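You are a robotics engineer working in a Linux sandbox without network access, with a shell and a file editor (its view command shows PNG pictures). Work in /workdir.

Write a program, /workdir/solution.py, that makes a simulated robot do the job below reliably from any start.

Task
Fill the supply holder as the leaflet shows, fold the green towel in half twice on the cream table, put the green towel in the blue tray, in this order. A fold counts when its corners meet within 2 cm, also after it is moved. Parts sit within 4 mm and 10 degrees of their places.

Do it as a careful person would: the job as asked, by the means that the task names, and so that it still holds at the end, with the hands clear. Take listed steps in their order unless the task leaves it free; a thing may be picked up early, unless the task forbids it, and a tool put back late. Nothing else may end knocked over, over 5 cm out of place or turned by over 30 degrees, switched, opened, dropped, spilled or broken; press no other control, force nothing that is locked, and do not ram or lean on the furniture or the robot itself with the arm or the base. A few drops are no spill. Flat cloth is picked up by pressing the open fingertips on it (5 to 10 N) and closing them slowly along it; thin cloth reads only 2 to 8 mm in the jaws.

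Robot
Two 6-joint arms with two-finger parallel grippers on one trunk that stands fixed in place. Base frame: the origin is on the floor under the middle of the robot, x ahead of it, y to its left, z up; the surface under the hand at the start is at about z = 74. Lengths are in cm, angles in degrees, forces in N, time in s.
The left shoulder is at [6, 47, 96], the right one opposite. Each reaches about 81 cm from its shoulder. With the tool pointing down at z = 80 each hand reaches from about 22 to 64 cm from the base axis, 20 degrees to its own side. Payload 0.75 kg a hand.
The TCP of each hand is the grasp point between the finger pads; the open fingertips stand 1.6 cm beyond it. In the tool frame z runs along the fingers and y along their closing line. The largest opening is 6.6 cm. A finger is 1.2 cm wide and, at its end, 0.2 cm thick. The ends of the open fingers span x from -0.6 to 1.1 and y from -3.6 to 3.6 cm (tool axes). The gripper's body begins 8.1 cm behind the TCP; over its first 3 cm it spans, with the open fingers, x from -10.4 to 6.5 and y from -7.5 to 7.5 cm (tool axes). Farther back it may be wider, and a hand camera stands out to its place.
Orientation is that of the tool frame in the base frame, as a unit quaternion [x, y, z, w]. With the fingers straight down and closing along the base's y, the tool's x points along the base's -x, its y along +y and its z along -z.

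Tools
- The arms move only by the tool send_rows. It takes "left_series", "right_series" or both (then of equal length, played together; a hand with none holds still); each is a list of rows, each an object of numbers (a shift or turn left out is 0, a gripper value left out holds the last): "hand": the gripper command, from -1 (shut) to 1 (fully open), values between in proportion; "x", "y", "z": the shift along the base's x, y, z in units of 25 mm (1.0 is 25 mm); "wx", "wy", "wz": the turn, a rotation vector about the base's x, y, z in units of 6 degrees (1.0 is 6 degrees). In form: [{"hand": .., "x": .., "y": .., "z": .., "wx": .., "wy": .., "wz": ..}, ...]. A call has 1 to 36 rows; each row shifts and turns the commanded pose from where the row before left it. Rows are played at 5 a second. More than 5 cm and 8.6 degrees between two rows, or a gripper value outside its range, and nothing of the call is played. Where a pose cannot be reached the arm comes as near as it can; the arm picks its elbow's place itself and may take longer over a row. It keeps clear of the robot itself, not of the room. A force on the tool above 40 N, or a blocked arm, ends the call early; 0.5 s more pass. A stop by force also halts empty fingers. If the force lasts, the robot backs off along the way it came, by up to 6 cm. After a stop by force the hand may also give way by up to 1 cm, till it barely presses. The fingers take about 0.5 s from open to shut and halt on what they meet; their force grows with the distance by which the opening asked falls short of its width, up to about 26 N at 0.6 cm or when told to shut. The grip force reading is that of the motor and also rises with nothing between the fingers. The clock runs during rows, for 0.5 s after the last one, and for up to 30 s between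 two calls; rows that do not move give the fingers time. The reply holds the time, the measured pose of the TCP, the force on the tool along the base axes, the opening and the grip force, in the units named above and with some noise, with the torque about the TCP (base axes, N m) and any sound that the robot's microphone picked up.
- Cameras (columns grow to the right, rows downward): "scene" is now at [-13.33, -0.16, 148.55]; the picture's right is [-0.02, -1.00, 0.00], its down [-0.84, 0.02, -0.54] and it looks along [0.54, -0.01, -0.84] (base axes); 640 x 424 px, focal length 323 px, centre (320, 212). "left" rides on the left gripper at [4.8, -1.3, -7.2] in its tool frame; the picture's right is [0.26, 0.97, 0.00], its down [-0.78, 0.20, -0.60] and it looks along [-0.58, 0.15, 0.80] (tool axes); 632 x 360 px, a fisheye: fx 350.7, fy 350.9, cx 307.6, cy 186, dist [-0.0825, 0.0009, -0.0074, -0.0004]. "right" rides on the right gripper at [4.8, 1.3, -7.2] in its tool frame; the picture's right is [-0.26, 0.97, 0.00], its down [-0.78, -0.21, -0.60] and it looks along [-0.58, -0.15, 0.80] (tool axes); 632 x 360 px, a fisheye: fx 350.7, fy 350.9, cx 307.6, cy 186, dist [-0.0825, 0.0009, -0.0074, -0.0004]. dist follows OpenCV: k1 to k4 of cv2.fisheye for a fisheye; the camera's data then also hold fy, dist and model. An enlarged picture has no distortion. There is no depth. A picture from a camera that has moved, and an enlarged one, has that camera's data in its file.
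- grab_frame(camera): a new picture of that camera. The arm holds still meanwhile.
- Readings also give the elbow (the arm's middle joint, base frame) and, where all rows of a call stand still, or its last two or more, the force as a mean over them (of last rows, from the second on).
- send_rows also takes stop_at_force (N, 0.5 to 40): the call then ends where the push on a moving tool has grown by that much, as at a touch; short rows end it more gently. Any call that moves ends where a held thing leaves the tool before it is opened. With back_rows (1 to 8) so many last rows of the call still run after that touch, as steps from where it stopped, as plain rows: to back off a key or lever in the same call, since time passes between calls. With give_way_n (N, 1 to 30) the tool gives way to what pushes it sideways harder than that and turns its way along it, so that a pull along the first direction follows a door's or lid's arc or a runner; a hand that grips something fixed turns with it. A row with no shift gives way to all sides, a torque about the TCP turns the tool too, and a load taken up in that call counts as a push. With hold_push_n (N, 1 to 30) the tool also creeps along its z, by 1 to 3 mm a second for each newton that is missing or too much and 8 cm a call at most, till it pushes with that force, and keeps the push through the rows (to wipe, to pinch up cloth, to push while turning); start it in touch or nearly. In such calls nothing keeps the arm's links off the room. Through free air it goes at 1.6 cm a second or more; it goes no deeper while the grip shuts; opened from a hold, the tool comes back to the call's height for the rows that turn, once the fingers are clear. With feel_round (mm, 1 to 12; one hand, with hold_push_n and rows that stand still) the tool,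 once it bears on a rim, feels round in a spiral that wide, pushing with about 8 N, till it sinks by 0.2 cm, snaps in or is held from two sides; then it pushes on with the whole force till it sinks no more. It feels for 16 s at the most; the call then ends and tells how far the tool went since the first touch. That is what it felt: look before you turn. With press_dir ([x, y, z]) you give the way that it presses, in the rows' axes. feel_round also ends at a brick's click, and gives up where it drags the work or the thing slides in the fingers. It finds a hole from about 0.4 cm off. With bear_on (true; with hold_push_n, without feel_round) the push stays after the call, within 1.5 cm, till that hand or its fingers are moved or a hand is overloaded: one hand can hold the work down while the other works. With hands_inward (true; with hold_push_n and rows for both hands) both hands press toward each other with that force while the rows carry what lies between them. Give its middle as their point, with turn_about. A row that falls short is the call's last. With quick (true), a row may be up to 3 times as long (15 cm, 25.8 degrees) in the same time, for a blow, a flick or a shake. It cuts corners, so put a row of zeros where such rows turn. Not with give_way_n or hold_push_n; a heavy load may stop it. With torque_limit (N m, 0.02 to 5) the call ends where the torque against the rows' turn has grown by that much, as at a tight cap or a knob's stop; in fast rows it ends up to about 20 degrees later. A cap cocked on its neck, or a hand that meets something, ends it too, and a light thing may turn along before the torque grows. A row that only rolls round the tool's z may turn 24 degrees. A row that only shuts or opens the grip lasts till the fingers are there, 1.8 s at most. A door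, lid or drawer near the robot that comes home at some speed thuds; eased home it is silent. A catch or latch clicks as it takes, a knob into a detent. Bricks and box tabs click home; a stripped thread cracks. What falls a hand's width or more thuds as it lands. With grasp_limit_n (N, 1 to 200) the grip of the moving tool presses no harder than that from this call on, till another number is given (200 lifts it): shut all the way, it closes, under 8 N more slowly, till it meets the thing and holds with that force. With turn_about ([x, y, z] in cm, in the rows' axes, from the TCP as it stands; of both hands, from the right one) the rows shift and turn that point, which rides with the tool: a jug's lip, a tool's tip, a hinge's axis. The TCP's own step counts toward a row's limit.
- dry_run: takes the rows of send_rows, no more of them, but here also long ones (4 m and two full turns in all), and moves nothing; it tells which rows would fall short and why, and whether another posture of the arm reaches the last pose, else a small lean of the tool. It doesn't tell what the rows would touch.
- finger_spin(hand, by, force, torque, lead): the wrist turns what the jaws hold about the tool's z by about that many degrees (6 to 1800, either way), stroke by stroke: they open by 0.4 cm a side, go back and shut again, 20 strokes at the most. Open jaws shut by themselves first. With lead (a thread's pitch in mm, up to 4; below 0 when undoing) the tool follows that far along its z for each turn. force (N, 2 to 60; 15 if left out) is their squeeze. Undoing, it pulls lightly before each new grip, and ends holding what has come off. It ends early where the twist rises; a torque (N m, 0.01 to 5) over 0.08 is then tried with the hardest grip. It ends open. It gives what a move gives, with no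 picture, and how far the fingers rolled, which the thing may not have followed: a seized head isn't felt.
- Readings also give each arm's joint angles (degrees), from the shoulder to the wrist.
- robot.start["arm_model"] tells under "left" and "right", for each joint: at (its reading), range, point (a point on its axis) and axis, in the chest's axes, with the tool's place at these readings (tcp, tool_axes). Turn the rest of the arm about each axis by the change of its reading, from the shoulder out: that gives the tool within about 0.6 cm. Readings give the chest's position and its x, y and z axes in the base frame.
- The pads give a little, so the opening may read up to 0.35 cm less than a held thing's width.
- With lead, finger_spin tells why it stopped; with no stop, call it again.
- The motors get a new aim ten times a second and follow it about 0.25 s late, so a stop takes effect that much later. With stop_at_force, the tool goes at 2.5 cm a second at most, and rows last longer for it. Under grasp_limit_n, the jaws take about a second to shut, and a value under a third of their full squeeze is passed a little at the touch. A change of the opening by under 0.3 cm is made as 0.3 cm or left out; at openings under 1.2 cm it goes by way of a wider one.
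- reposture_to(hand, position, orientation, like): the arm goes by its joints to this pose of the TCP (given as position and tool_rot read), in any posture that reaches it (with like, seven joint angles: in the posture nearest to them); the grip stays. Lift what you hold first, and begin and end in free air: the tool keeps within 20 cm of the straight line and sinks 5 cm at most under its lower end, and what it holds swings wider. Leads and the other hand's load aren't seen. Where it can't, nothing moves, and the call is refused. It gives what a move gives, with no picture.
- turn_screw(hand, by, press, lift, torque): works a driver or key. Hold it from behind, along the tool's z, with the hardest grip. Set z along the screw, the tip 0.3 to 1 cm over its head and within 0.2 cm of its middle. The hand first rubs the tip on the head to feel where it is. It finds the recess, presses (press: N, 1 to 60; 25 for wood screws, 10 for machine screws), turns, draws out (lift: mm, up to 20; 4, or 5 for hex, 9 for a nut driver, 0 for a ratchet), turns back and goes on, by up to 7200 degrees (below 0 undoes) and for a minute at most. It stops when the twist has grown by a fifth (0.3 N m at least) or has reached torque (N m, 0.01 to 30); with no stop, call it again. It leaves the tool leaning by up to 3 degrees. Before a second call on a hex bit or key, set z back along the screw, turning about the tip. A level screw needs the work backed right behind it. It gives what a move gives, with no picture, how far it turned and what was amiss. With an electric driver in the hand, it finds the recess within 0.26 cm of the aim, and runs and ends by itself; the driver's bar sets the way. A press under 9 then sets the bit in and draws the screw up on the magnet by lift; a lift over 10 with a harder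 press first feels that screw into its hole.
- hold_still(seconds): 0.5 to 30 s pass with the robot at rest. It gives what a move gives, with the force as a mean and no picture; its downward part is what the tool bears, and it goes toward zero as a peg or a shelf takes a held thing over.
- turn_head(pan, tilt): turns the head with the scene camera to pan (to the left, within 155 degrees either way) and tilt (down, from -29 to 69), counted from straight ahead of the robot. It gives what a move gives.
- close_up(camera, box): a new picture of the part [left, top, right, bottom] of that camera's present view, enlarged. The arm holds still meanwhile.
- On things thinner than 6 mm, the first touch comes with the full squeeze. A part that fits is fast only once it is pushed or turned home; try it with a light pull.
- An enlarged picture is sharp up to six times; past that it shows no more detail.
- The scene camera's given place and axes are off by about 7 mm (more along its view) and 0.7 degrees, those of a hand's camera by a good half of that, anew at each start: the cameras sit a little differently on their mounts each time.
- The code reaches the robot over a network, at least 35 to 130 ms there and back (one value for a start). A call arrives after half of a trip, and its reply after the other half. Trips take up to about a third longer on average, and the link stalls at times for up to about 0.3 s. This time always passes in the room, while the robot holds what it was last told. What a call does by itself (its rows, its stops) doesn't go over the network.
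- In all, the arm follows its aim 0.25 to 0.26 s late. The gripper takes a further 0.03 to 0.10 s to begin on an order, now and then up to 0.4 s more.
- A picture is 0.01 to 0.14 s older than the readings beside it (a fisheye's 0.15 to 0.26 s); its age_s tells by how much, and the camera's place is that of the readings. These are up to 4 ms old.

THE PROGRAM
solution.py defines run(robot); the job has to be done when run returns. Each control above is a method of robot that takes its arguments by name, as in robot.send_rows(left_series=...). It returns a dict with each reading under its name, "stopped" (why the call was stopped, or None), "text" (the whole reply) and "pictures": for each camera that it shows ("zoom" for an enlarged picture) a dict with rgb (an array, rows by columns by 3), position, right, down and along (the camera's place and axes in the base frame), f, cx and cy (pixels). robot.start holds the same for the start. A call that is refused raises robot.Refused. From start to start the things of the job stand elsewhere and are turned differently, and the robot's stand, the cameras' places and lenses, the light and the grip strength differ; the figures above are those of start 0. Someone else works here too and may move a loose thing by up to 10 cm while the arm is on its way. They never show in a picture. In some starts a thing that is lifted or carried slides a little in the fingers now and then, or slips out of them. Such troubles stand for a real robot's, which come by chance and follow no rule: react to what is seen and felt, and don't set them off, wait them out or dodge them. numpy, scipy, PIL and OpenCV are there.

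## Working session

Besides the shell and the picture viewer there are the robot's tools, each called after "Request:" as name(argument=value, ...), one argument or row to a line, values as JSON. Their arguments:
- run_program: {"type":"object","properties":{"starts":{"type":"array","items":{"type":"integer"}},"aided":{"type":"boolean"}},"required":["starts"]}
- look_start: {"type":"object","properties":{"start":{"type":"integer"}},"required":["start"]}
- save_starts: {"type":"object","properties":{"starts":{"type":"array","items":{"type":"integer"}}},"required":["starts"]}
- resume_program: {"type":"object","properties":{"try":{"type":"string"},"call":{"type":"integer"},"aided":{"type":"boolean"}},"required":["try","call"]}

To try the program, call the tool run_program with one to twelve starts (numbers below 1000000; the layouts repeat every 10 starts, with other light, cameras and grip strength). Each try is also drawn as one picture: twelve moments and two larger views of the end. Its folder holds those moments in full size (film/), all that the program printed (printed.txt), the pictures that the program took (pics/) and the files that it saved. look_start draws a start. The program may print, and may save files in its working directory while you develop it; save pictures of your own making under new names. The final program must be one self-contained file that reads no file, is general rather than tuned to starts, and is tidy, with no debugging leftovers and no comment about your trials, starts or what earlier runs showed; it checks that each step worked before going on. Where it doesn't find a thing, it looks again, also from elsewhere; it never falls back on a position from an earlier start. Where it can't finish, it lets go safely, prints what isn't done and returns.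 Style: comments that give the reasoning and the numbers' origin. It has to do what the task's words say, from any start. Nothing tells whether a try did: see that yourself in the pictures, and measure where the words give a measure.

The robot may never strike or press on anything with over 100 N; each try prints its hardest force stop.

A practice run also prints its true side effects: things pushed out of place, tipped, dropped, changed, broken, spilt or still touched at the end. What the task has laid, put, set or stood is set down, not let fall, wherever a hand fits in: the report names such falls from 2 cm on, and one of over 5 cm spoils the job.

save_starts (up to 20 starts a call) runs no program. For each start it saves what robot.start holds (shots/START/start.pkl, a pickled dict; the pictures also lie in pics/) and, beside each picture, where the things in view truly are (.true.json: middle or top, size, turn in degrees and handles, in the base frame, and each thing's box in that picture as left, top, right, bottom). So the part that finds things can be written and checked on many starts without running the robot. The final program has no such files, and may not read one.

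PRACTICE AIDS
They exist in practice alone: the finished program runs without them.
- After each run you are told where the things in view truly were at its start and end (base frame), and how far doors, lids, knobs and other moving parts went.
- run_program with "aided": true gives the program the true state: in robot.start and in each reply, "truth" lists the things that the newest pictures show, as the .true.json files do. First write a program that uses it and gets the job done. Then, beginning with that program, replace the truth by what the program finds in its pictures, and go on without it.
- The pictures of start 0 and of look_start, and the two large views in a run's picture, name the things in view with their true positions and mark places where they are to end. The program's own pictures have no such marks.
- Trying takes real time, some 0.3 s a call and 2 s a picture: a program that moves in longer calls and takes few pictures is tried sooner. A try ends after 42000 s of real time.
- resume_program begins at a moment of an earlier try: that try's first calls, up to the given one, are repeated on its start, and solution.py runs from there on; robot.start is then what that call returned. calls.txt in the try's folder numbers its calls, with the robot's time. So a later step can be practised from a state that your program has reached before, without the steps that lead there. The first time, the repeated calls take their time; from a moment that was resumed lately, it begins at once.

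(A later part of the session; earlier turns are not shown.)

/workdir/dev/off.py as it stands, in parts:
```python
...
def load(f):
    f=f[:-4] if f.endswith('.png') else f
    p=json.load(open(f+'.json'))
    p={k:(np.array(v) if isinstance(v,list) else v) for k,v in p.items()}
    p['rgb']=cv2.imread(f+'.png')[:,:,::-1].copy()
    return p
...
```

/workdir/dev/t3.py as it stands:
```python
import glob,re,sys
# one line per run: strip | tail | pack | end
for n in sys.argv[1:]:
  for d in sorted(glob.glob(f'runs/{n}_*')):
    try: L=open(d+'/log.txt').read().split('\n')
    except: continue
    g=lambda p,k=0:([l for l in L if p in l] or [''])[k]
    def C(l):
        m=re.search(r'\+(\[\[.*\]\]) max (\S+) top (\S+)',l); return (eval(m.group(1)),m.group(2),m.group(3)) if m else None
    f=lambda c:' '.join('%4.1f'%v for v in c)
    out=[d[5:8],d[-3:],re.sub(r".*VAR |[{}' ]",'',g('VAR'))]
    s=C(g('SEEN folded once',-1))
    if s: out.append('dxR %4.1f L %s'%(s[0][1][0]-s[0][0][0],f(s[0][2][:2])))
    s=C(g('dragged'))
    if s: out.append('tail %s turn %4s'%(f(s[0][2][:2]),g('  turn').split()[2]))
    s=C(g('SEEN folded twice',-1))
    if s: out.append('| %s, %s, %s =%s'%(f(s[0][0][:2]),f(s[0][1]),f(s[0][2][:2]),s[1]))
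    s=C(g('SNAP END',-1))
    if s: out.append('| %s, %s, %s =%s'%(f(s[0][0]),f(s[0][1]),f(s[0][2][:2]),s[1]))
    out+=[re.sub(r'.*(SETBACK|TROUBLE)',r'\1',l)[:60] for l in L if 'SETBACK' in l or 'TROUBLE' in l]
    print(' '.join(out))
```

Request:
run_program(
  starts=[300,301,302,303,304,305,306,307,308,309,311,314],
  aided=true,
)

```text
start 300: the program ran to its end; ended at 208 s after 169 calls; force stops 0; side effects: none; picture: runs/078_start300/film.png
truly, at the start (base frame, cm): green wire spool middle [43.4, 43.2, 75.5], turned -92.0 degrees; red wire spool middle [40.3, 54.5, 75.5], turned -176.0 degrees; black wire spool middle [36.3, 27.5, 75.5], turned -26.0 degrees; glue bottle middle [49.8, 50.3, 77.9], turned -51.0 degrees; blue fuse jar middle [36.3, 34.7, 76.1], turned -118.0 degrees; yellow grease pot middle [34.6, 42.6, 75.6], turned 12.0 degrees; green towel middle [42.1, 2.2, 74.1], its own corners [[26.1, 21.8, 74.1], [29.5, -18.2, 74.1], [57.2, -16.9, 74.1], [53.8, 23.1, 74.1]], 100% lying open; cream table top [60.0, 1.5, 74.0], turned -90.0 degrees; towel tray top [45.0, -33.0, 74.4], turned -90.0 degrees; leaflet middle [75.4, 29.7, 87.3], turned -102.0 degrees; blue tray middle [45.0, -33.0, 75.7], turned -90.0 degrees
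truly, at the end (base frame, cm): green wire spool middle [43.4, 43.2, 75.5], turned -92.0 degrees; red wire spool middle [40.3, 54.5, 75.5], turned -176.0 degrees; black wire spool middle [36.3, 27.5, 75.5], turned -26.0 degrees; glue bottle middle [49.8, 50.3, 77.9], turned -51.0 degrees; blue fuse jar middle [36.3, 34.7, 76.1], turned -118.0 degrees; yellow grease pot middle [34.6, 42.6, 75.6], turned 12.0 degrees; green towel middle [43.2, -33.8, 75.1], its own corners [[33.9, -41.0, 74.5], [34.1, -40.6, 74.7], [34.0, -40.5, 75.6], [35.4, -40.1, 74.6]], 27% lying open; cream table top [60.0, 1.5, 74.0], turned -90.0 degrees; towel tray top [45.0, -33.0, 74.4], turned -90.0 degrees; blue tray middle [45.0, -33.0, 75.7], turned -90.0 degrees
All done.

start 301: the program ran to its end; ended at 219 s after 173 calls; force stops 1, the hardest at 110 N; side effects: gamchha is still touched; picture: runs/078_start301/film.png
truly, at the start (base frame, cm): green wire spool middle [42.2, 47.9, 75.5], turned -106.0 degrees; red wire spool middle [43.5, 39.5, 75.5], turned 169.0 degrees; black wire spool middle [41.1, 29.8, 75.5], turned 156.0 degrees; glue bottle middle [32.7, 34.9, 77.9], turned -107.0 degrees; blue fuse jar middle [29.2, 43.0, 76.1], turned 176.0 degrees; yellow grease pot middle [32.2, 53.2, 75.6], turned 138.0 degrees; green towel middle [50.4, 0.6, 74.1], its own corners [[35.0, 20.6, 74.1], [37.2, -19.4, 74.1], [64.9, -19.0, 74.1], [62.7, 21.1, 74.1]], 100% lying open; cream table top [60.0, 1.5, 74.0], turned -90.0 degrees; towel tray top [45.0, -33.0, 74.4], turned -90.0 degrees; blue tray middle [45.0, -33.0, 75.7], turned -90.0 degrees
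truly, at the end (base frame, cm): green wire spool middle [42.2, 47.9, 75.5], turned -106.0 degrees; red wire spool middle [43.5, 39.5, 75.5], turned 169.0 degrees; black wire spool middle [41.1, 29.8, 75.5], turned 156.0 degrees; glue bottle middle [32.7, 34.9, 77.9], turned -107.0 degrees; blue fuse jar middle [29.2, 43.0, 76.1], turned 176.0 degrees; yellow grease pot middle [32.2, 53.2, 75.6], turned 138.0 degrees; green towel middle [28.2, -42.7, 87.2], its own corners [[32.7, -42.5, 74.5], [19.5, -41.3, 83.2], [21.6, -44.5, 103.0], [34.5, -48.3, 74.8]], 17% lying open; cream table top [60.0, 1.5, 74.0], turned -90.0 degrees; towel tray top [45.0, -32.9, 74.4], turned -90.0 degrees; blue tray middle [45.0, -32.9, 75.7], turned -90.0 degrees
Stopped: the towel does not lie within the tray. Not done: put it in the tray.

start 302: the program ran to its end; ended at 221 s after 169 calls; force stops 0; side effects: none; picture: runs/078_start302/film.png
truly, at the start (base frame, cm): green wire spool middle [55.9, 51.4, 75.5], turned 69.0 degrees; red wire spool middle [49.5, 28.3, 75.5], turned -66.0 degrees; black wire spool middle [38.4, 42.5, 75.5], turned -151.0 degrees; glue bottle middle [38.4, 33.8, 77.9], turned 66.0 degrees; blue fuse jar middle [33.7, 53.8, 76.1], turned 80.0 degrees; yellow grease pot middle [43.2, 53.1, 75.6], turned -28.0 degrees; green towel middle [51.9, 0.5, 74.1], its own corners [[34.6, 18.9, 74.1], [40.8, -20.7, 74.1], [68.3, -17.5, 74.1], [62.1, 22.1, 74.1]], 100% lying open; cream table top [65.0, 1.5, 74.0], turned -90.0 degrees; towel tray top [50.0, -33.0, 74.4], turned -90.0 degrees; blue tray middle [50.0, -33.0, 75.7], turned -90.0 degrees
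truly, at the end (base frame, cm): green wire spool middle [55.9, 51.4, 75.5], turned 69.0 degrees; red wire spool middle [49.5, 28.3, 75.5], turned -66.0 degrees; black wire spool middle [38.4, 42.5, 75.5], turned -151.0 degrees; glue bottle middle [38.4, 33.8, 77.9], turned 66.0 degrees; blue fuse jar middle [33.7, 53.8, 76.1], turned 80.0 degrees; yellow grease pot middle [43.2, 53.1, 75.6], turned -28.0 degrees; green towel middle [49.1, -34.1, 75.6], its own corners [[40.5, -39.1, 74.5], [37.6, -38.8, 74.5], [38.2, -39.3, 74.7], [54.3, -39.5, 74.6]], 25% lying open; cream table top [65.0, 1.5, 74.0], turned -90.0 degrees; towel tray top [50.0, -33.0, 74.4], turned -90.0 degrees; blue tray middle [50.0, -33.0, 75.7], turned -90.0 degrees
All done.

start 303: the program ran to its end; ended at 235 s after 178 calls; force stops 0; side effects: none; picture: runs/078_start303/film.png
truly, at the start (base frame, cm): green wire spool middle [32.6, 54.3, 75.5], turned -175.0 degrees; red wire spool middle [37.7, 35.2, 75.5], turned -91.0 degrees; black wire spool middle [39.2, 27.9, 75.5], turned 89.0 degrees; glue bottle middle [47.2, 51.1, 77.9], turned -42.0 degrees; blue fuse jar middle [44.4, 42.1, 76.1], turned -132.0 degrees; yellow grease pot middle [30.3, 42.2, 75.6], turned -99.0 degrees; green towel middle [46.2, -1.3, 74.1], its own corners [[30.3, 18.4, 74.1], [33.5, -21.6, 74.1], [61.2, -20.5, 74.1], [58.0, 19.5, 74.1]], 100% lying open; cream table top [60.0, 1.5, 74.0], turned -90.0 degrees; towel tray top [45.0, -33.0, 74.4], turned -90.0 degrees; leaflet middle [75.7, 21.2, 87.3], turned -91.0 degrees; blue tray middle [45.0, -33.0, 75.7], turned -90.0 degrees
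truly, at the end (base frame, cm): green wire spool middle [32.6, 54.3, 75.5], turned -175.0 degrees; red wire spool middle [37.7, 35.2, 75.5], turned -91.0 degrees; black wire spool middle [39.2, 27.9, 75.5], turned 89.0 degrees; glue bottle middle [47.2, 51.1, 77.9], turned -42.0 degrees; blue fuse jar middle [44.4, 42.1, 76.1], turned -132.0 degrees; yellow grease pot middle [30.3, 42.2, 75.6], turned -99.0 degrees; green towel middle [46.7, -33.6, 74.9], its own corners [[37.1, -39.7, 74.5], [37.5, -37.3, 74.7], [37.6, -41.1, 74.9], [38.5, -39.4, 74.6]], 27% lying open; cream table top [60.0, 1.5, 74.0], turned -90.0 degrees; towel tray top [45.0, -33.0, 74.4], turned -90.0 degrees; blue tray middle [45.0, -33.0, 75.7], turned -90.0 degrees
All done.

start 304: the program ran to its end; ended at 221 s after 177 calls; force stops 0; side effects: none; picture: runs/078_start304/film.png
truly, at the start (base frame, cm): green wire spool middle [44.1, 29.9, 75.5], turned 84.0 degrees; red wire spool middle [34.8, 27.6, 75.5], turned 148.0 degrees; black wire spool middle [34.0, 43.8, 75.5], turned 72.0 degrees; glue bottle middle [42.9, 53.7, 77.9], turned -149.0 degrees; blue fuse jar middle [55.1, 51.4, 76.1], turned 86.0 degrees; yellow grease pot middle [30.4, 36.1, 75.6], turned 148.0 degrees; green towel middle [47.6, -1.1, 74.1], its own corners [[31.8, 18.6, 74.1], [34.8, -21.4, 74.1], [62.5, -20.4, 74.1], [59.5, 19.6, 74.1]], 100% lying open; cream table top [60.0, 1.5, 74.0], turned -90.0 degrees; towel tray top [45.0, -33.0, 74.4], turned -90.0 degrees; blue tray middle [45.0, -33.0, 75.7], turned -90.0 degrees
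truly, at the end (base frame, cm): green wire spool middle [44.1, 29.9, 75.5], turned 84.0 degrees; red wire spool middle [34.8, 27.6, 75.5], turned 148.0 degrees; black wire spool middle [34.0, 43.8, 75.5], turned 72.0 degrees; glue bottle middle [42.9, 53.7, 77.9], turned -149.0 degrees; blue fuse jar middle [55.1, 51.4, 76.1], turned 86.0 degrees; yellow grease pot middle [30.4, 36.1, 75.6], turned 148.0 degrees; green towel middle [46.2, -33.0, 74.9], its own corners [[36.9, -40.1, 74.5], [37.2, -40.0, 74.7], [37.3, -39.6, 74.9], [38.6, -39.5, 74.5]], 26% lying open; cream table top [60.0, 1.5, 74.0], turned -90.0 degrees; towel tray top [45.0, -33.0, 74.4], turned -90.0 degrees; blue tray middle [45.0, -33.0, 75.7], turned -90.0 degrees
All done.

start 305: the program ran to its end; ended at 215 s after 180 calls; force stops 0; side effects: none; picture: runs/078_start305/film.png
truly, at the start (base frame, cm): green wire spool middle [48.8, 53.8, 75.5], turned -96.0 degrees; red wire spool middle [43.5, 30.4, 75.5], turned 112.0 degrees; black wire spool middle [36.6, 29.2, 75.5], turned -179.0 degrees; glue bottle middle [39.0, 47.2, 77.9], turned -130.0 degrees; blue fuse jar middle [27.7, 30.0, 76.1], turned -71.0 degrees; yellow grease pot middle [38.1, 39.0, 75.6], turned 31.0 degrees; green towel middle [50.7, 0.0, 74.1], its own corners [[35.8, 20.4, 74.1], [37.0, -19.7, 74.1], [64.7, -19.9, 74.1], [63.5, 20.2, 74.1]], 100% lying open; cream table top [60.0, 1.5, 74.0], turned -90.0 degrees; towel tray top [45.0, -33.0, 74.4], turned -90.0 degrees; blue tray middle [45.0, -33.0, 75.7], turned -90.0 degrees
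truly, at the end (base frame, cm): green wire spool middle [48.8, 53.8, 75.5], turned -96.0 degrees; red wire spool middle [43.5, 30.4, 75.5], turned 112.0 degrees; black wire spool middle [36.6, 29.2, 75.5], turned -179.0 degrees; glue bottle middle [39.0, 47.2, 77.9], turned -130.0 degrees; blue fuse jar middle [27.7, 30.0, 76.1], turned -71.0 degrees; yellow grease pot middle [38.1, 39.0, 75.6], turned 31.0 degrees; green towel middle [45.6, -34.0, 75.2], its own corners [[56.0, -28.4, 74.8], [53.1, -36.3, 74.8], [56.2, -29.6, 74.9], [53.6, -28.0, 74.5]], 26% lying open; cream table top [60.0, 1.5, 74.0], turned -90.0 degrees; towel tray top [45.0, -32.9, 74.4], turned -90.0 degrees; blue tray middle [45.0, -32.9, 75.7], turned -90.0 degrees
All done.

start 306: the program ran to its end; ended at 216 s after 181 calls; force stops 0; side effects: none; picture: runs/078_start306/film.png
truly, at the start (base frame, cm): green wire spool middle [37.6, 50.0, 75.5], turned 9.0 degrees; red wire spool middle [33.7, 41.1, 75.5], turned 110.0 degrees; black wire spool middle [39.0, 30.3, 75.5], turned -22.0 degrees; glue bottle middle [30.3, 33.9, 77.9], turned 122.0 degrees; blue fuse jar middle [26.6, 51.7, 76.1], turned -160.0 degrees; yellow grease pot middle [26.2, 41.6, 75.6], turned 119.0 degrees; green towel middle [43.9, 1.6, 74.1], its own corners [[30.1, 22.7, 74.1], [29.3, -17.4, 74.1], [57.0, -19.0, 74.1], [57.8, 21.1, 74.1]], 100% lying open; cream table top [55.0, 1.5, 74.0], turned -90.0 degrees; towel tray top [40.0, -33.0, 74.4], turned -90.0 degrees; blue tray middle [40.0, -33.0, 75.7], turned -90.0 degrees; leaflet middle [71.9, 22.1, 87.3], turned -93.0 degrees
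truly, at the end (base frame, cm): green wire spool middle [37.6, 50.0, 75.5], turned 9.0 degrees; red wire spool middle [33.7, 41.1, 75.5], turned 110.0 degrees; black wire spool middle [39.0, 30.3, 75.5], turned -22.0 degrees; glue bottle middle [30.3, 33.9, 77.9], turned 122.0 degrees; blue fuse jar middle [26.6, 51.7, 76.1], turned -160.0 degrees; yellow grease pot middle [26.2, 41.6, 75.6], turned 119.0 degrees; green towel middle [39.8, -31.7, 75.2], its own corners [[51.0, -25.6, 74.7], [50.2, -24.6, 75.8], [50.4, -24.5, 76.2], [42.3, -31.9, 74.5]], 28% lying open; cream table top [55.0, 1.5, 74.0], turned -90.0 degrees; towel tray top [40.0, -33.0, 74.4], turned -90.0 degrees; blue tray middle [40.0, -33.0, 75.7], turned -90.0 degrees
All done.

start 307: the program ran to its end; ended at 226 s after 181 calls; force stops 0; side effects: none; picture: runs/078_start307/film.png
truly, at the start (base frame, cm): green wire spool middle [46.6, 47.4, 75.5], turned 171.0 degrees; red wire spool middle [42.5, 29.0, 75.5], turned -100.0 degrees; black wire spool middle [51.5, 30.7, 75.5], turned -166.0 degrees; glue bottle middle [49.1, 37.0, 77.9], turned -175.0 degrees; blue fuse jar middle [42.7, 37.4, 76.1], turned 32.0 degrees; yellow grease pot middle [62.8, 51.9, 75.6], turned 32.0 degrees; green towel middle [52.9, -1.1, 74.1], its own corners [[37.3, 18.7, 74.1], [40.0, -21.3, 74.1], [67.6, -20.5, 74.1], [65.0, 19.5, 74.1]], 100% lying open; cream table top [70.0, 1.5, 74.0], turned -90.0 degrees; towel tray top [55.0, -33.0, 74.4], turned -90.0 degrees
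truly, at the end (base frame, cm): green wire spool middle [46.6, 47.4, 75.5], turned 171.0 degrees; red wire spool middle [42.5, 29.0, 75.5], turned -100.0 degrees; black wire spool middle [51.5, 30.7, 75.5], turned -166.0 degrees; glue bottle middle [49.1, 37.0, 77.9], turned -175.0 degrees; blue fuse jar middle [42.7, 37.4, 76.1], turned 32.0 degrees; yellow grease pot middle [62.8, 51.9, 75.6], turned 32.0 degrees; green towel middle [55.5, -32.0, 75.4], its own corners [[65.7, -29.3, 74.5], [66.4, -28.4, 74.5], [66.7, -28.6, 74.6], [59.6, -30.9, 74.5]], 25% lying open; cream table top [70.0, 1.5, 74.0], turned -90.0 degrees; towel tray top [55.0, -33.0, 74.4], turned -90.0 degrees
All done.

start 308: the program ran to its end; ended at 22 s after 28 calls; force stops 0; side effects: none; picture: runs/078_start308/film.png
truly, at the start (base frame, cm): green wire spool middle [39.6, 51.2, 75.5], turned 84.0 degrees; red wire spool middle [38.2, 42.1, 75.5], turned 133.0 degrees; black wire spool middle [41.4, 32.9, 75.5], turned 86.0 degrees; glue bottle middle [31.3, 30.3, 77.9], turned 83.0 degrees; blue fuse jar middle [29.2, 47.0, 76.1], turned -40.0 degrees; yellow grease pot middle [50.5, 53.5, 75.6], turned 106.0 degrees; green towel middle [48.8, 1.0, 74.1], its own corners [[30.9, 18.9, 74.1], [38.4, -20.6, 74.1], [65.8, -16.5, 74.1], [58.3, 22.9, 74.1]], 100% lying open; cream table top [60.0, 1.5, 74.0], turned -90.0 degrees; towel tray top [45.0, -33.0, 74.4], turned -90.0 degrees; blue tray middle [45.0, -33.0, 75.7], turned -90.0 degrees; leaflet middle [74.4, 31.2, 87.3], turned -90.0 degrees
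truly, at the end (base frame, cm): green wire spool middle [39.6, 51.2, 75.5], turned 84.0 degrees; red wire spool middle [38.2, 42.1, 75.5], turned 133.0 degrees; black wire spool middle [41.4, 32.9, 75.5], turned 86.0 degrees; glue bottle middle [31.3, 30.3, 77.9], turned 83.0 degrees; blue fuse jar middle [29.2, 47.0, 76.1], turned -40.0 degrees; yellow grease pot middle [50.5, 53.5, 75.6], turned 106.0 degrees; green towel middle [48.8, 1.0, 74.1], its own corners [[30.9, 18.9, 74.1], [38.4, -20.6, 74.1], [65.8, -16.5, 74.1], [58.3, 22.9, 74.1]], 100% lying open; cream table top [60.0, 1.5, 74.0], turned -90.0 degrees; towel tray top [45.0, -33.0, 74.4], turned -90.0 degrees; blue tray middle [45.0, -33.0, 75.7], turned -90.0 degrees
Stopped: cannot find the holder. Not done: fill the holder; fold the towel once; fold it again; put it in the tray.

start 309: the program ran to its end; ended at 209 s after 168 calls; force stops 0; side effects: none; picture: runs/078_start309/film.png
truly, at the start (base frame, cm): green wire spool middle [34.6, 45.2, 75.5], turned -155.0 degrees; red wire spool middle [45.6, 41.2, 75.5], turned 103.0 degrees; black wire spool middle [43.0, 30.3, 75.5], turned 171.0 degrees; glue bottle middle [30.0, 38.4, 77.9], turned 22.0 degrees; blue fuse jar middle [39.7, 55.8, 76.1], turned 141.0 degrees; yellow grease pot middle [34.4, 28.7, 75.6], turned -28.0 degrees; green towel middle [44.9, -0.4, 74.1], its own corners [[27.9, 18.3, 74.1], [33.4, -21.4, 74.1], [60.9, -18.7, 74.1], [55.5, 21.0, 74.1]], 100% lying open; cream table top [60.0, 1.5, 74.0], turned -90.0 degrees; towel tray top [45.0, -33.0, 74.4], turned -90.0 degrees
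truly, at the end (base frame, cm): green wire spool middle [34.6, 45.2, 75.5], turned -155.0 degrees; red wire spool middle [45.6, 41.2, 75.5], turned 103.0 degrees; black wire spool middle [43.0, 30.3, 75.5], turned 171.0 degrees; glue bottle middle [30.0, 38.4, 77.9], turned 22.0 degrees; blue fuse jar middle [39.7, 55.8, 76.1], turned 141.0 degrees; yellow grease pot middle [34.4, 28.7, 75.6], turned -28.0 degrees; green towel middle [42.3, -35.0, 75.3], its own corners [[33.5, -40.1, 74.5], [32.4, -39.6, 75.0], [32.4, -39.6, 77.1], [35.0, -38.5, 74.7]], 25% lying open; cream table top [60.0, 1.5, 74.0], turned -90.0 degrees; towel tray top [45.0, -33.0, 74.4], turned -90.0 degrees; blue tray middle [45.0, -33.0, 75.7], turned -90.0 degrees
All done.

start 311: the program ran to its end; ended at 229 s after 177 calls; force stops 0; side effects: none; picture: runs/078_start311/film.png
truly, at the start (base frame, cm): green wire spool middle [42.2, 47.9, 75.5], turned -106.0 degrees; red wire spool middle [43.5, 39.5, 75.5], turned 169.0 degrees; black wire spool middle [41.1, 29.8, 75.5], turned 156.0 degrees; glue bottle middle [32.7, 34.9, 77.9], turned -107.0 degrees; blue fuse jar middle [29.2, 43.0, 76.1], turned 176.0 degrees; yellow grease pot middle [32.2, 53.2, 75.6], turned 138.0 degrees; green towel middle [50.4, 0.6, 74.1], its own corners [[35.0, 20.6, 74.1], [37.2, -19.4, 74.1], [64.9, -19.0, 74.1], [62.7, 21.1, 74.1]], 100% lying open; cream table top [60.0, 1.5, 74.0], turned -90.0 degrees; towel tray top [45.0, -33.0, 74.4], turned -90.0 degrees; blue tray middle [45.0, -33.0, 75.7], turned -90.0 degrees; leaflet middle [76.0, 32.2, 87.3], turned -95.0 degrees
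truly, at the end (base frame, cm): green wire spool middle [42.2, 47.9, 75.5], turned -106.0 degrees; red wire spool middle [43.5, 39.5, 75.5], turned 169.0 degrees; black wire spool middle [41.1, 29.8, 75.5], turned 156.0 degrees; glue bottle middle [32.7, 34.9, 77.9], turned -107.0 degrees; blue fuse jar middle [29.2, 43.0, 76.1], turned 176.0 degrees; yellow grease pot middle [32.2, 53.2, 75.6], turned 138.0 degrees; green towel middle [47.8, -34.1, 75.5], its own corners [[37.5, -38.9, 74.5], [36.4, -38.7, 74.5], [36.3, -38.5, 74.7], [51.2, -39.9, 74.7]], 25% lying open; cream table top [60.0, 1.5, 74.0], turned -90.0 degrees; towel tray top [45.0, -33.0, 74.4], turned -90.0 degrees; blue tray middle [45.0, -33.0, 75.7], turned -90.0 degrees
All done.

start 314: the program ran to its end; ended at 221 s after 177 calls; force stops 0; side effects: none; picture: runs/078_start314/film.png
truly, at the start (base frame, cm): green wire spool middle [44.1, 29.9, 75.5], turned 84.0 degrees; red wire spool middle [34.8, 27.6, 75.5], turned 148.0 degrees; black wire spool middle [34.0, 43.8, 75.5], turned 72.0 degrees; glue bottle middle [42.9, 53.7, 77.9], turned -149.0 degrees; blue fuse jar middle [55.1, 51.4, 76.1], turned 86.0 degrees; yellow grease pot middle [30.4, 36.1, 75.6], turned 148.0 degrees; green towel middle [47.6, -1.1, 74.1], its own corners [[31.8, 18.6, 74.1], [34.8, -21.4, 74.1], [62.5, -20.4, 74.1], [59.5, 19.6, 74.1]], 100% lying open; cream table top [60.0, 1.5, 74.0], turned -90.0 degrees; towel tray top [45.0, -33.0, 74.4], turned -90.0 degrees; blue tray middle [45.0, -33.0, 75.7], turned -90.0 degrees
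truly, at the end (base frame, cm): green wire spool middle [44.1, 29.9, 75.5], turned 84.0 degrees; red wire spool middle [34.8, 27.6, 75.5], turned 148.0 degrees; black wire spool middle [34.0, 43.8, 75.5], turned 72.0 degrees; glue bottle middle [42.9, 53.7, 77.9], turned -149.0 degrees; blue fuse jar middle [55.1, 51.4, 76.1], turned 86.0 degrees; yellow grease pot middle [30.4, 36.1, 75.6], turned 148.0 degrees; green towel middle [47.4, -34.8, 75.5], its own corners [[39.9, -39.8, 74.5], [36.4, -39.0, 74.5], [34.5, -37.6, 74.5], [49.9, -41.3, 74.6]], 26% lying open; cream table top [60.0, 1.5, 74.0], turned -90.0 degrees; towel tray top [45.0, -33.0, 74.4], turned -90.0 degrees; blue tray middle [45.0, -33.0, 75.7], turned -90.0 degrees
All done.
```

```bash
cd /workdir; python3 dev/t3.py 078; for d in runs/078_*; do echo $d $(grep VAR $d/log.txt); grep -E "SW " $d/log.txt | tail -2 | cut -c1-200; grep -E "REC (level|shut|hung|pinned|opened)" $d/log.txt | tail -5 | cut -c7-; done
```

```text
078 300 mode:spread,roll:25 dxR  0.3 L  0.5 -1.4 tail  0.5 -1.4 turn -4.1 |  0.2 -0.3,  0.1 -0.9  1.3,  0.4 -1.6 =1.7 |  0.2  0.4  0.2,  0.1  0.5  1.1,  1.5  0.9 =1.8
078 301 mode:spread,roll:40 dxR  0.4 L  0.3 -1.6 tail  0.6 -1.2 turn -3.1 | -0.2 -0.6, -0.2 -1.0  1.0,  0.4 -1.3 =1.4 | -13.4 -4.3 10.2, -10.6 -4.4 29.9,  3.3 -6.1 =32.0 TROUBLE the towel does not lie within the tray
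078 302 mode:spread,roll:25 dxR  0.3 L  0.1 -1.6 tail  0.2 -1.2 turn -7.2 |  0.1  0.0,  0.2 -0.4  1.2,  0.2 -1.4 =1.6 | -2.9  0.3  0.0, -2.3 -0.2  0.2, 13.8 -0.4 =16.7
078 303 mode:pats,roll:40 dxR  0.4 L  0.5 -1.7 tail  0.5 -1.6 turn -5.2 |  2.3 -0.9, -0.6 -1.5  0.4,  0.5 -1.6 =3.0 |  0.4  2.4  0.2,  0.5 -1.4  0.4,  1.4  0.3 =3.8
078 304 mode:pats,roll:25 dxR  0.3 L  0.3 -1.4 tail  0.5 -1.3 turn -4.1 |  0.1 -0.2,  0.2 -0.7  1.0,  0.4 -1.3 =1.4 |  0.3  0.1  0.2,  0.4  0.5  0.4,  1.7  0.6 =1.8
078 305 mode:T5,roll:25 dxR  0.8 L -1.2 -2.6 tail -0.6 -2.2 turn -12.0 |  7.0 -2.2,  1.1  0.0  1.1, -0.6 -2.3 =7.6 | -2.9 -7.9  0.0,  0.2 -1.2  0.1, -2.4  0.4 =8.4
078 306 mode:T5,roll:40 dxR  0.6 L  0.4 -1.4 tail  0.5 -1.3 turn -4.1 |  0.8 -0.2,  1.3 -0.6  1.3,  0.4 -1.4 =1.9 | -0.8  1.0  1.1, -0.6  1.1  1.5, -8.7 -6.3 =11.1
078 307 mode:T5,roll:40 dxR  0.1 L  0.0 -1.6 tail  0.2 -1.3 turn -9.3 |  0.2  0.2, -0.1 -0.1  0.5,  0.1 -1.4 =1.6 |  0.7  0.9  0.0,  1.0  0.7  0.1, -6.1 -1.6 =7.5
078 308 mode:T5,roll:40 TROUBLE cannot find the holder
078 309 mode:spread,roll:25 dxR  0.7 L  0.5 -1.6 tail  0.6 -1.4 turn -4.1 |  0.0  0.0,  0.5 -1.2  1.0,  0.6 -1.4 =1.6 | -1.1  0.5  0.5, -1.1  0.5  2.6,  1.5  1.6 =3.7
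078 311 mode:pats,roll:40 dxR  0.5 L  0.3 -1.5 tail  0.3 -1.3 turn -4.1 |  0.7 -0.1,  1.1 -0.6  1.2,  0.3 -1.5 =1.8 | -1.1  0.2  0.0, -1.2  0.4  0.2, 13.7 -1.0 =15.0
078 314 mode:pats,roll:40 dxR  1.4 L  0.2 -2.3 tail  0.2 -2.1 turn -7.2 |  0.2 -0.2,  1.4  0.4  1.2,  0.2 -2.1 =3.0 | -3.5  0.8  0.0, -5.4  2.2  0.0, 10.0 -1.5 =15.8
runs/078_start300 [0] VAR {'mode': 'spread', 'roll': 25}
[1155]   SW level w 6.48 tilt 4.0 in 6.11 out -0.35 F -2.2 17.2 T 0.23
[1229]   SW end w 0.83 tilt 8.1 in 6.33 out 5.51 F 8.3 16.7 T -0.13
 REC level 6 6.48 [33.9, 0.0, 74.1]+[[0.1, -0.3, 0.3], [0.0, -0.9, 1.5], [0.4, -1.6, 0.0]] max 1.7 top 76.6
 REC shut 7 0.83 [33.4, -5.9, 74.8]+[[0.1, 0.1, -0.1], [-0.2, -0.2, 4.5], [1.5, -0.3, 0.7]] max 4.6 top 79.3
 REC hung 8 0.54 [33.8, -12.4, 94.5]+[[0.1, 0.1, 0.0], [0.3, -0.6, 4.4], [1.5, -0.1, 0.5]] max 4.5 top 98.9
 REC pinned 9 0.53 [35.6, -39.6, 75.4]+[[-0.1, 0.1, 0.0], [0.8, 0.4, 4.4], [0.2, 1.7, 0.5]] max 4.5 top 79.8
 REC opened 10 6.41 [38.0, -41.0, 74.5]+[[0.1, 0.4, 0.3], [-0.1, 0.7, 2.5], [1.2, 1.4, 0.7]] max 2.6 top 77.0
runs/078_start301 [0] VAR {'mode': 'spread', 'roll': 40}
[1188]   SW level w 6.49 tilt 3.6 in 5.9 out -0.58 F -3.8 17.4 T 0.23
[1240]   SW end w 0.8 tilt 7.5 in 6.15 out 5.35 F 9.4 16.0 T -0.07
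 REC level 6 6.49 [34.3, 1.9, 74.1]+[[-0.2, -0.6, 0.3], [-0.1, -1.1, 1.3], [0.4, -1.4, 0.0]] max 1.7 top 76.4
 REC shut 7 0.8 [34.2, -3.8, 74.3]+[[0.1, 1.0, 0.5], [-0.6, 0.2, 4.7], [0.5, -0.2, -0.2]] max 5.0 top 79.0
 REC hung 8 0.62 [34.4, -10.3, 93.9]+[[0.2, 1.2, 0.5], [0.0, -0.8, 4.8], [0.6, -0.1, -0.4]] max 5.3 top 98.7
 REC pinned 9 0.46 [36.0, -39.9, 75.0]+[[-1.2, 0.3, 0.5], [0.8, 0.0, 4.7], [0.0, 0.7, -0.5]] max 5.3 top 79.7
 REC opened 10 6.42 [38.6, -41.5, 74.5]+[[0.1, 0.0, 0.4], [-0.4, 0.7, 1.4], [1.3, 1.3, 0.0]] max 2.3 top 76.7
runs/078_start302 [0] VAR {'mode': 'spread', 'roll': 25}
[1234]   SW level w 6.4 tilt 4.5 in 6.26 out -0.12 F -3.2 16.4 T 0.23
[1297]   SW end w 1.05 tilt 8.4 in 6.37 out 5.33 F 8.1 18.0 T -0.01
 REC level 6 6.4 [36.4, -0.4, 74.2]+[[0.1, 0.0, 0.1], [0.2, -0.3, 1.2], [0.2, -1.3, -0.1]] max 1.6 top 76.1
 REC shut 7 1.05 [35.9, -5.8, 74.5]+[[0.1, 0.0, 0.0], [-0.1, 0.5, 2.2], [0.7, 0.7, -0.4]] max 2.7 top 78.5
 REC hung 8 0.43 [36.0, -10.9, 95.8]+[[0.1, 0.1, 0.0], [-0.1, 0.2, 1.8], [-2.8, 3.9, -16.1]] max 18.5 top 100.0
 REC pinned 9 0.43 [40.7, -39.5, 75.5]+[[-0.1, 0.1, 0.1], [-0.3, -0.1, 2.0], [10.0, -0.6, -0.9]] max 10.7 top 80.0
 REC opened 10 6.32 [40.8, -39.3, 74.5]+[[-0.5, 0.1, 0.2], [-0.4, 0.1, 1.4], [13.7, -0.3, 0.1]] max 14.2 top 78.8
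runs/078_start303 [0] VAR {'mode': 'pats', 'roll': 40}
[1241]   SW level w 6.45 tilt 3.3 in 5.99 out -0.45 F -0.5 16.3 T -0.03
[1291]   SW end w 0.69 tilt 7.8 in 6.61 out 5.93 F 8.2 16.1 T -0.12
 REC level 6 6.45 [34.9, 1.8, 74.1]+[[2.3, -0.9, 0.4], [-0.6, -1.5, 1.1], [0.5, -1.6, 0.0]] max 3.0 top 76.4
 REC shut 7 0.69 [34.6, -4.4, 74.7]+[[2.1, -0.3, 0.1], [-1.5, -1.2, 1.6], [1.1, -0.4, 0.8]] max 4.0 top 78.6
 REC hung 8 0.54 [34.9, -10.8, 94.4]+[[2.1, 0.0, 0.0], [-1.5, -0.7, 1.3], [1.3, -0.2, 0.7]] max 3.9 top 98.0
 REC pinned 9 0.54 [35.8, -39.9, 75.3]+[[0.1, 2.3, 0.0], [1.4, -1.0, 1.0], [0.3, 1.6, 0.6]] max 3.7 top 79.0
 REC opened 10 6.33 [38.1, -39.8, 74.6]+[[-0.1, 2.2, 0.3], [0.0, -1.0, 2.0], [1.2, 0.9, 0.9]] max 3.6 top 76.9
runs/078_start304 [0] VAR {'mode': 'pats', 'roll': 25}
[1181]   SW level w 6.47 tilt 3.8 in 6.16 out -0.29 F -2.4 16.5 T 0.17
[1254]   SW end w 0.75 tilt 8.4 in 6.73 out 5.98 F 7.5 17.6 T -0.16
 REC level 6 6.47 [32.8, 2.2, 74.2]+[[0.1, -0.1, 0.2], [0.3, -0.6, 1.2], [0.4, -1.3, -0.1]] max 1.5 top 76.5
 REC shut 7 0.75 [32.6, -4.0, 75.1]+[[0.2, 0.3, 0.5], [0.4, 0.5, 1.7], [1.1, -0.2, -0.6]] max 2.5 top 78.4
 REC hung 8 0.59 [32.9, -9.9, 95.0]+[[0.0, 0.2, 0.5], [0.3, 0.3, 1.7], [0.9, -0.1, -0.7]] max 2.5 top 97.6
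 REC pinned 9 0.55 [36.0, -39.5, 75.8]+[[-0.4, 0.0, 0.5], [-0.4, 0.2, 1.9], [-0.1, 1.0, -0.6]] max 2.6 top 78.3
 REC opened 10 6.34 [37.9, -40.1, 74.5]+[[0.1, 0.0, 0.7], [0.2, 0.4, 0.9], [1.0, 1.2, 0.0]] max 1.7 top 76.8
runs/078_start305 [0] VAR {'mode': 'T5', 'roll': 25}
[1154]   SW level w 6.17 tilt 4.4 in 5.56 out -0.59 F 1.6 15.6 T 0.24
[1214]   SW end w 1.14 tilt 9.2 in 5.59 out 4.47 F 6.2 15.4 T -0.1
 REC level 6 6.17 [35.7, 0.7, 74.1]+[[6.9, -2.2, 0.3], [1.1, 0.0, 1.3], [-0.7, -2.3, 0.0]] max 7.6 top 77.8
 REC shut 7 1.14 [38.5, -0.1, 75.8]+[[4.5, -0.8, -1.2], [1.1, 0.8, 1.7], [0.9, -0.9, -1.7]] max 4.7 top 77.8
 REC hung 8 0.99 [41.9, -8.1, 99.7]+[[0.7, 1.1, -6.0], [1.9, -0.5, 1.4], [0.2, -0.5, -2.1]] max 7.7 top 101.1
 REC pinned 9 0.93 [54.6, -25.0, 76.1]+[[-1.2, -6.2, -1.3], [0.1, -2.3, 1.8], [-1.4, -1.0, -1.6]] max 6.4 top 78.7
 REC opened 10 6.38 [55.6, -28.6, 76.2]+[[-2.2, -7.3, -1.4], [0.6, -0.8, -0.3], [-2.0, 0.7, -1.7]] max 8.0 top 78.6
runs/078_start306 [0] VAR {'mode': 'T5', 'roll': 40}
[1200]   SW level w 6.19 tilt 4.0 in 5.59 out -0.58 F 4.1 16.6 T 0.2
[1267]   SW end w 1.2 tilt 8.8 in 5.7 out 4.52 F 6.7 15.1 T -0.14
 REC level 6 6.19 [34.4, 1.4, 74.2]+[[0.9, -0.2, 0.3], [1.4, -0.6, 1.3], [0.5, -1.4, -0.1]] max 2.0 top 76.3
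 REC shut 7 1.2 [38.5, 1.8, 75.3]+[[0.3, -0.5, 1.0], [1.5, -0.6, 2.4], [0.1, -1.6, -0.8]] max 3.6 top 77.7
 REC hung 8 0.54 [41.0, -7.5, 99.1]+[[1.3, -1.1, 2.1], [2.5, -1.3, 3.3], [-1.6, 7.8, -22.7]] max 27.8 top 102.4
 REC pinned 9 0.51 [49.1, -24.9, 75.5]+[[0.0, -1.4, 2.3], [0.8, -2.5, 3.4], [-6.8, -6.7, -1.0]] max 9.7 top 79.7
 REC opened 10 6.38 [50.5, -24.7, 75.5]+[[-1.2, -0.6, 2.2], [-0.9, -0.9, 4.0], [-8.1, -6.9, -1.0]] max 10.7 top 79.6
runs/078_start307 [0] VAR {'mode': 'T5', 'roll': 40}
[1293]   SW level w 6.24 tilt 3.9 in 5.6 out -0.63 F 4.5 16.0 T -0.0
[1384]   SW end w 0.64 tilt 8.9 in 5.53 out 4.9 F 7.1 17.2 T -0.02
 REC level 6 6.24 [40.6, 1.1, 74.3]+[[0.1, 0.1, 0.1], [-0.2, -0.2, 0.2], [0.1, -1.5, -0.2]] max 1.6 top 76.1
 REC shut 7 0.64 [44.8, 1.6, 74.4]+[[-0.5, -0.1, 0.1], [-0.5, -0.3, 0.3], [0.1, -1.9, -0.3]] max 1.9 top 78.0
 REC hung 8 0.53 [48.8, -6.6, 100.2]+[[-0.7, -0.3, 0.1], [-0.8, -0.6, 0.2], [-0.3, -1.6, -1.5]] max 2.2 top 101.6
 REC pinned 9 0.5 [65.4, -26.7, 75.8]+[[-0.2, 0.5, -0.1], [-0.4, 0.6, 0.2], [-4.7, 1.0, -1.3]] max 5.0 top 79.0
 REC opened 10 6.38 [65.7, -28.0, 74.5]+[[-0.2, 0.4, 0.4], [0.2, 0.0, 1.1], [-5.6, -1.5, 0.0]] max 6.1 top 78.0
runs/078_start308 [0] VAR {'mode': 'T5', 'roll': 40}
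runs/078_start309 [0] VAR {'mode': 'spread', 'roll': 25}
[1073]   SW level w 6.44 tilt 3.6 in 6.04 out -0.38 F -2.7 16.7 T 0.12
[1127]   SW end w 0.62 tilt 7.9 in 6.43 out 5.81 F 8.4 16.0 T -0.02
 REC level 6 6.44 [32.6, 1.7, 74.2]+[[-0.1, 0.0, 0.2], [0.4, -1.3, 1.1], [0.6, -1.4, -0.1]] max 1.7 top 76.7
 REC shut 7 0.62 [32.3, -4.2, 74.7]+[[-0.2, 0.1, 0.1], [-0.1, -0.4, 3.1], [0.6, -0.2, -0.3]] max 3.5 top 78.7
 REC hung 8 0.45 [32.6, -10.4, 94.5]+[[-0.2, 0.2, 0.1], [0.2, -0.5, 3.0], [0.6, 0.0, -0.4]] max 3.5 top 97.7
 REC pinned 9 0.45 [35.7, -39.1, 75.5]+[[-0.1, -0.2, 0.2], [0.6, 0.4, 3.0], [0.1, 0.7, -0.3]] max 3.4 top 79.2
 REC opened 10 6.33 [38.5, -39.4, 76.0]+[[0.4, -0.1, 1.0], [1.7, 0.3, 3.1], [1.8, 1.4, -0.6]] max 3.9 top 79.1
runs/078_start311 [0] VAR {'mode': 'pats', 'roll': 40}
[1172]   SW level w 6.49 tilt 3.8 in 6.03 out -0.45 F -3.7 16.2 T 0.04
[1246]   SW end w 0.78 tilt 8.1 in 6.28 out 5.51 F 8.9 16.8 T -0.07
 REC level 6 6.49 [35.1, 1.1, 74.1]+[[0.8, -0.1, 0.2], [1.2, -0.6, 1.4], [0.4, -1.5, 0.0]] max 1.9 top 75.9
 REC shut 7 0.78 [35.1, -4.7, 74.4]+[[0.7, 0.1, 0.8], [0.8, -0.1, 4.8], [0.4, 0.2, -0.3]] max 5.1 top 79.2
 REC hung 8 0.46 [35.4, -10.7, 93.9]+[[0.8, 0.0, 0.9], [1.0, 0.2, 4.7], [-4.9, 5.2, -18.5]] max 24.5 top 98.6
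 REC pinned 9 0.44 [35.3, -39.6, 74.6]+[[0.2, 0.6, 1.2], [0.7, 0.8, 5.0], [10.6, -1.3, 0.1]] max 11.2 top 79.6
 REC opened 10 6.39 [38.9, -39.3, 74.5]+[[-1.3, 0.7, 0.0], [-1.6, 0.7, 1.8], [12.2, -0.6, 0.2]] max 14.0 top 77.6
runs/078_start314 [0] VAR {'mode': 'pats', 'roll': 40}
[1166]   SW level w 6.43 tilt 3.5 in 6.1 out -0.32 F -8.7 16.0 T 0.27
[1218]   SW end w 0.74 tilt 7.9 in 6.63 out 5.89 F 7.3 17.1 T -0.12
 REC level 6 6.43 [34.5, 1.9, 74.1]+[[0.2, -0.2, 0.3], [1.4, 0.3, 1.2], [0.2, -2.1, 0.0]] max 2.9 top 76.8
 REC shut 7 0.74 [34.2, -3.5, 74.2]+[[0.2, -0.1, 0.5], [0.5, -0.5, 5.1], [1.0, -0.4, 0.0]] max 5.1 top 79.3
 REC hung 8 0.61 [34.2, -9.3, 94.0]+[[0.2, 0.0, 0.4], [0.9, -0.9, 5.0], [-3.7, 7.7, -18.2]] max 25.2 top 99.0
 REC pinned 9 0.52 [35.4, -39.6, 74.6]+[[0.1, 0.1, 0.8], [1.0, 0.6, 5.0], [10.9, -2.1, 0.1]] max 11.4 top 80.0
 REC opened 10 6.37 [39.4, -39.2, 74.5]+[[0.1, -0.1, 1.0], [-1.6, -0.2, 0.2], [10.5, -2.1, 0.1]] max 12.2 top 78.2
```

```bash
cd /workdir && cat > dev/recm2.py <<'E'
import pickle,sys,cv2,numpy as np
# recm2.py out cols scale run:idx ...
out,cols,sc=sys.argv[1],int(sys.argv[2]),float(sys.argv[3]); ims=[]
for a in sys.argv[4:]:
    n,st,i=a.split(':'); r=pickle.load(open(f'runs/{n}_start{st}/rec.pkl','rb'))[int(i)]
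    im=r['view']['rgb'][:,50:582,::-1].copy(); cv2.putText(im,f"{n} {st} {r['name']} {r['width']:.2f}",(100,20),0,.7,(255,0,255),2)
    ims.append(cv2.resize(im,None,fx=sc,fy=sc,interpolation=cv2.INTER_AREA))
ims+=[ims[0]*0]*(-len(ims)%cols)
cv2.imwrite(out,np.vstack([np.hstack(ims[i:i+cols]) for i in range(0,len(ims),cols)]))
E
python3 dev/recm2.py /tmp/g.jpg 4 0.9 078:302:6 078:302:7 078:311:6 078:311:7 076:311:6 076:311:7 078:314:6 078:314:7 078:300:6 078:300:7 078:304:6 078:304:7; grep -n -i "force" runs/078_start301/calls.txt | tail -5; tail -22 runs/078_start301/log.txt | cut -c1-220; tail -14 runs/078_start301/calls.txt | cut -c1-200
```

```text
[1190] REC level 6 6.49 [34.3, 1.9, 74.1]+[[-0.2, -0.6, 0.3], [-0.1, -1.1, 1.3], [0.4, -1.4, 0.0]] max 1.7 top 76.4
[1240]   shut [(array([36.6 , -5.41, 74.62]), 0.8, array([-7.54, -1.46, -5.06]))]
[1240]   SW end w 0.8 tilt 7.5 in 6.15 out 5.35 F 9.4 16.0 T -0.07
[1243] REC shut 7 0.8 [34.2, -3.8, 74.3]+[[0.1, 1.0, 0.5], [-0.6, 0.2, 4.7], [0.5, -0.2, -0.2]] max 5.0 top 79.0
[1289]   carried [(array([ 0.28, -1.27, -2.08]), 0.62)] None
[1291] REC hung 8 0.62 [34.4, -10.3, 93.9]+[[0.2, 1.2, 0.5], [0.0, -0.8, 4.8], [0.6, -0.1, -0.4]] max 5.3 top 98.7
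[1360]   carried [(array([ 0.01, -0.22,  0.23]), 0.48)] None
[1406]   carried [(array([-0.26,  0.14,  0.96]), 0.47)] None
[1424]   carried [(array([0.15, 0.24, 0.05]), 0.47)] None
[1463] REC pinned 9 0.46 [36.0, -39.9, 75.0]+[[-1.2, 0.3, 0.5], [0.8, 0.0, 4.7], [0.0, 0.7, -0.5]] max 5.3 top 79.7
[1463]    tip [ 36.08 -38.46  74.94] [-6.0, -1.2, 13.0]
[1510] REC opened 10 6.42 [38.6, -41.5, 74.5]+[[0.1, 0.0, 0.4], [-0.4, 0.7, 1.4], [1.3, 1.3, 0.0]] max 2.3 top 76.7
[1510]    tip [ 39.06 -38.35  74.95] [-4.3, -0.1, 7.7] None
[1527]   F [-2.68 -3.96  0.95]
[1529] REC lifted 11 6.44 [38.0, -41.4, 74.5]+[[0.1, 0.0, 0.2], [-0.2, 0.6, 1.3], [1.4, 1.2, 0.0]] max 2.1 top 76.6
[1549] REC pat 12 0.0 [38.0, -41.4, 74.5]+[[0.1, 0.0, 0.2], [-0.2, 0.6, 1.3], [1.4, 1.2, 0.0]] max 2.1 top 76.6
[1568]    spread [0.7  0.05 0.23] 0.7 [2.4, -0.1, 4.2] stopped in row 2 (right hand): the force on the tool passed its limit at 110 N (the readings are from after the stop); the commanded pose is now the measured one
[1573] REC spread 13 0.7 [36.0, -41.2, 74.5]+[[1.7, -1.3, 1.1], [3.8, -0.7, 2.2], [2.3, 0.7, 0.0]] max 4.4 top 76.9
[1622] REC patted 14 0.43 [35.8, -41.1, 74.5]+[[1.5, -1.4, 1.0], [3.1, 0.6, 3.8], [2.3, 0.6, 0.0]] max 4.9 top 81.3
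[1691] SNAP END 11 [32.7, -42.5, 74.5]+[[-13.4, -4.3, 10.2], [-10.6, -4.4, 29.9], [3.3, -6.1, 1.4]] max 32.0 top 107.9 0.46 [ 25.48 -49.99 107.44]
[1703] STOWED 0.20799059929494712 [16.8  29.39]
[1703] TROUBLE the towel does not lie within the tray
160 206.4 s grab_frame
161 208.2 s send_rows
162 208.2 s grab_frame
163 209.6 s send_rows
164 213.2 s send_rows
165 213.2 s close_up
166 213.3 s close_up
167 213.6 s close_up
168 213.8 s close_up
169 213.9 s close_up
170 215.6 s send_rows
171 217.2 s send_rows
172 218.2 s send_rows
173 219.1 s send_rows
```

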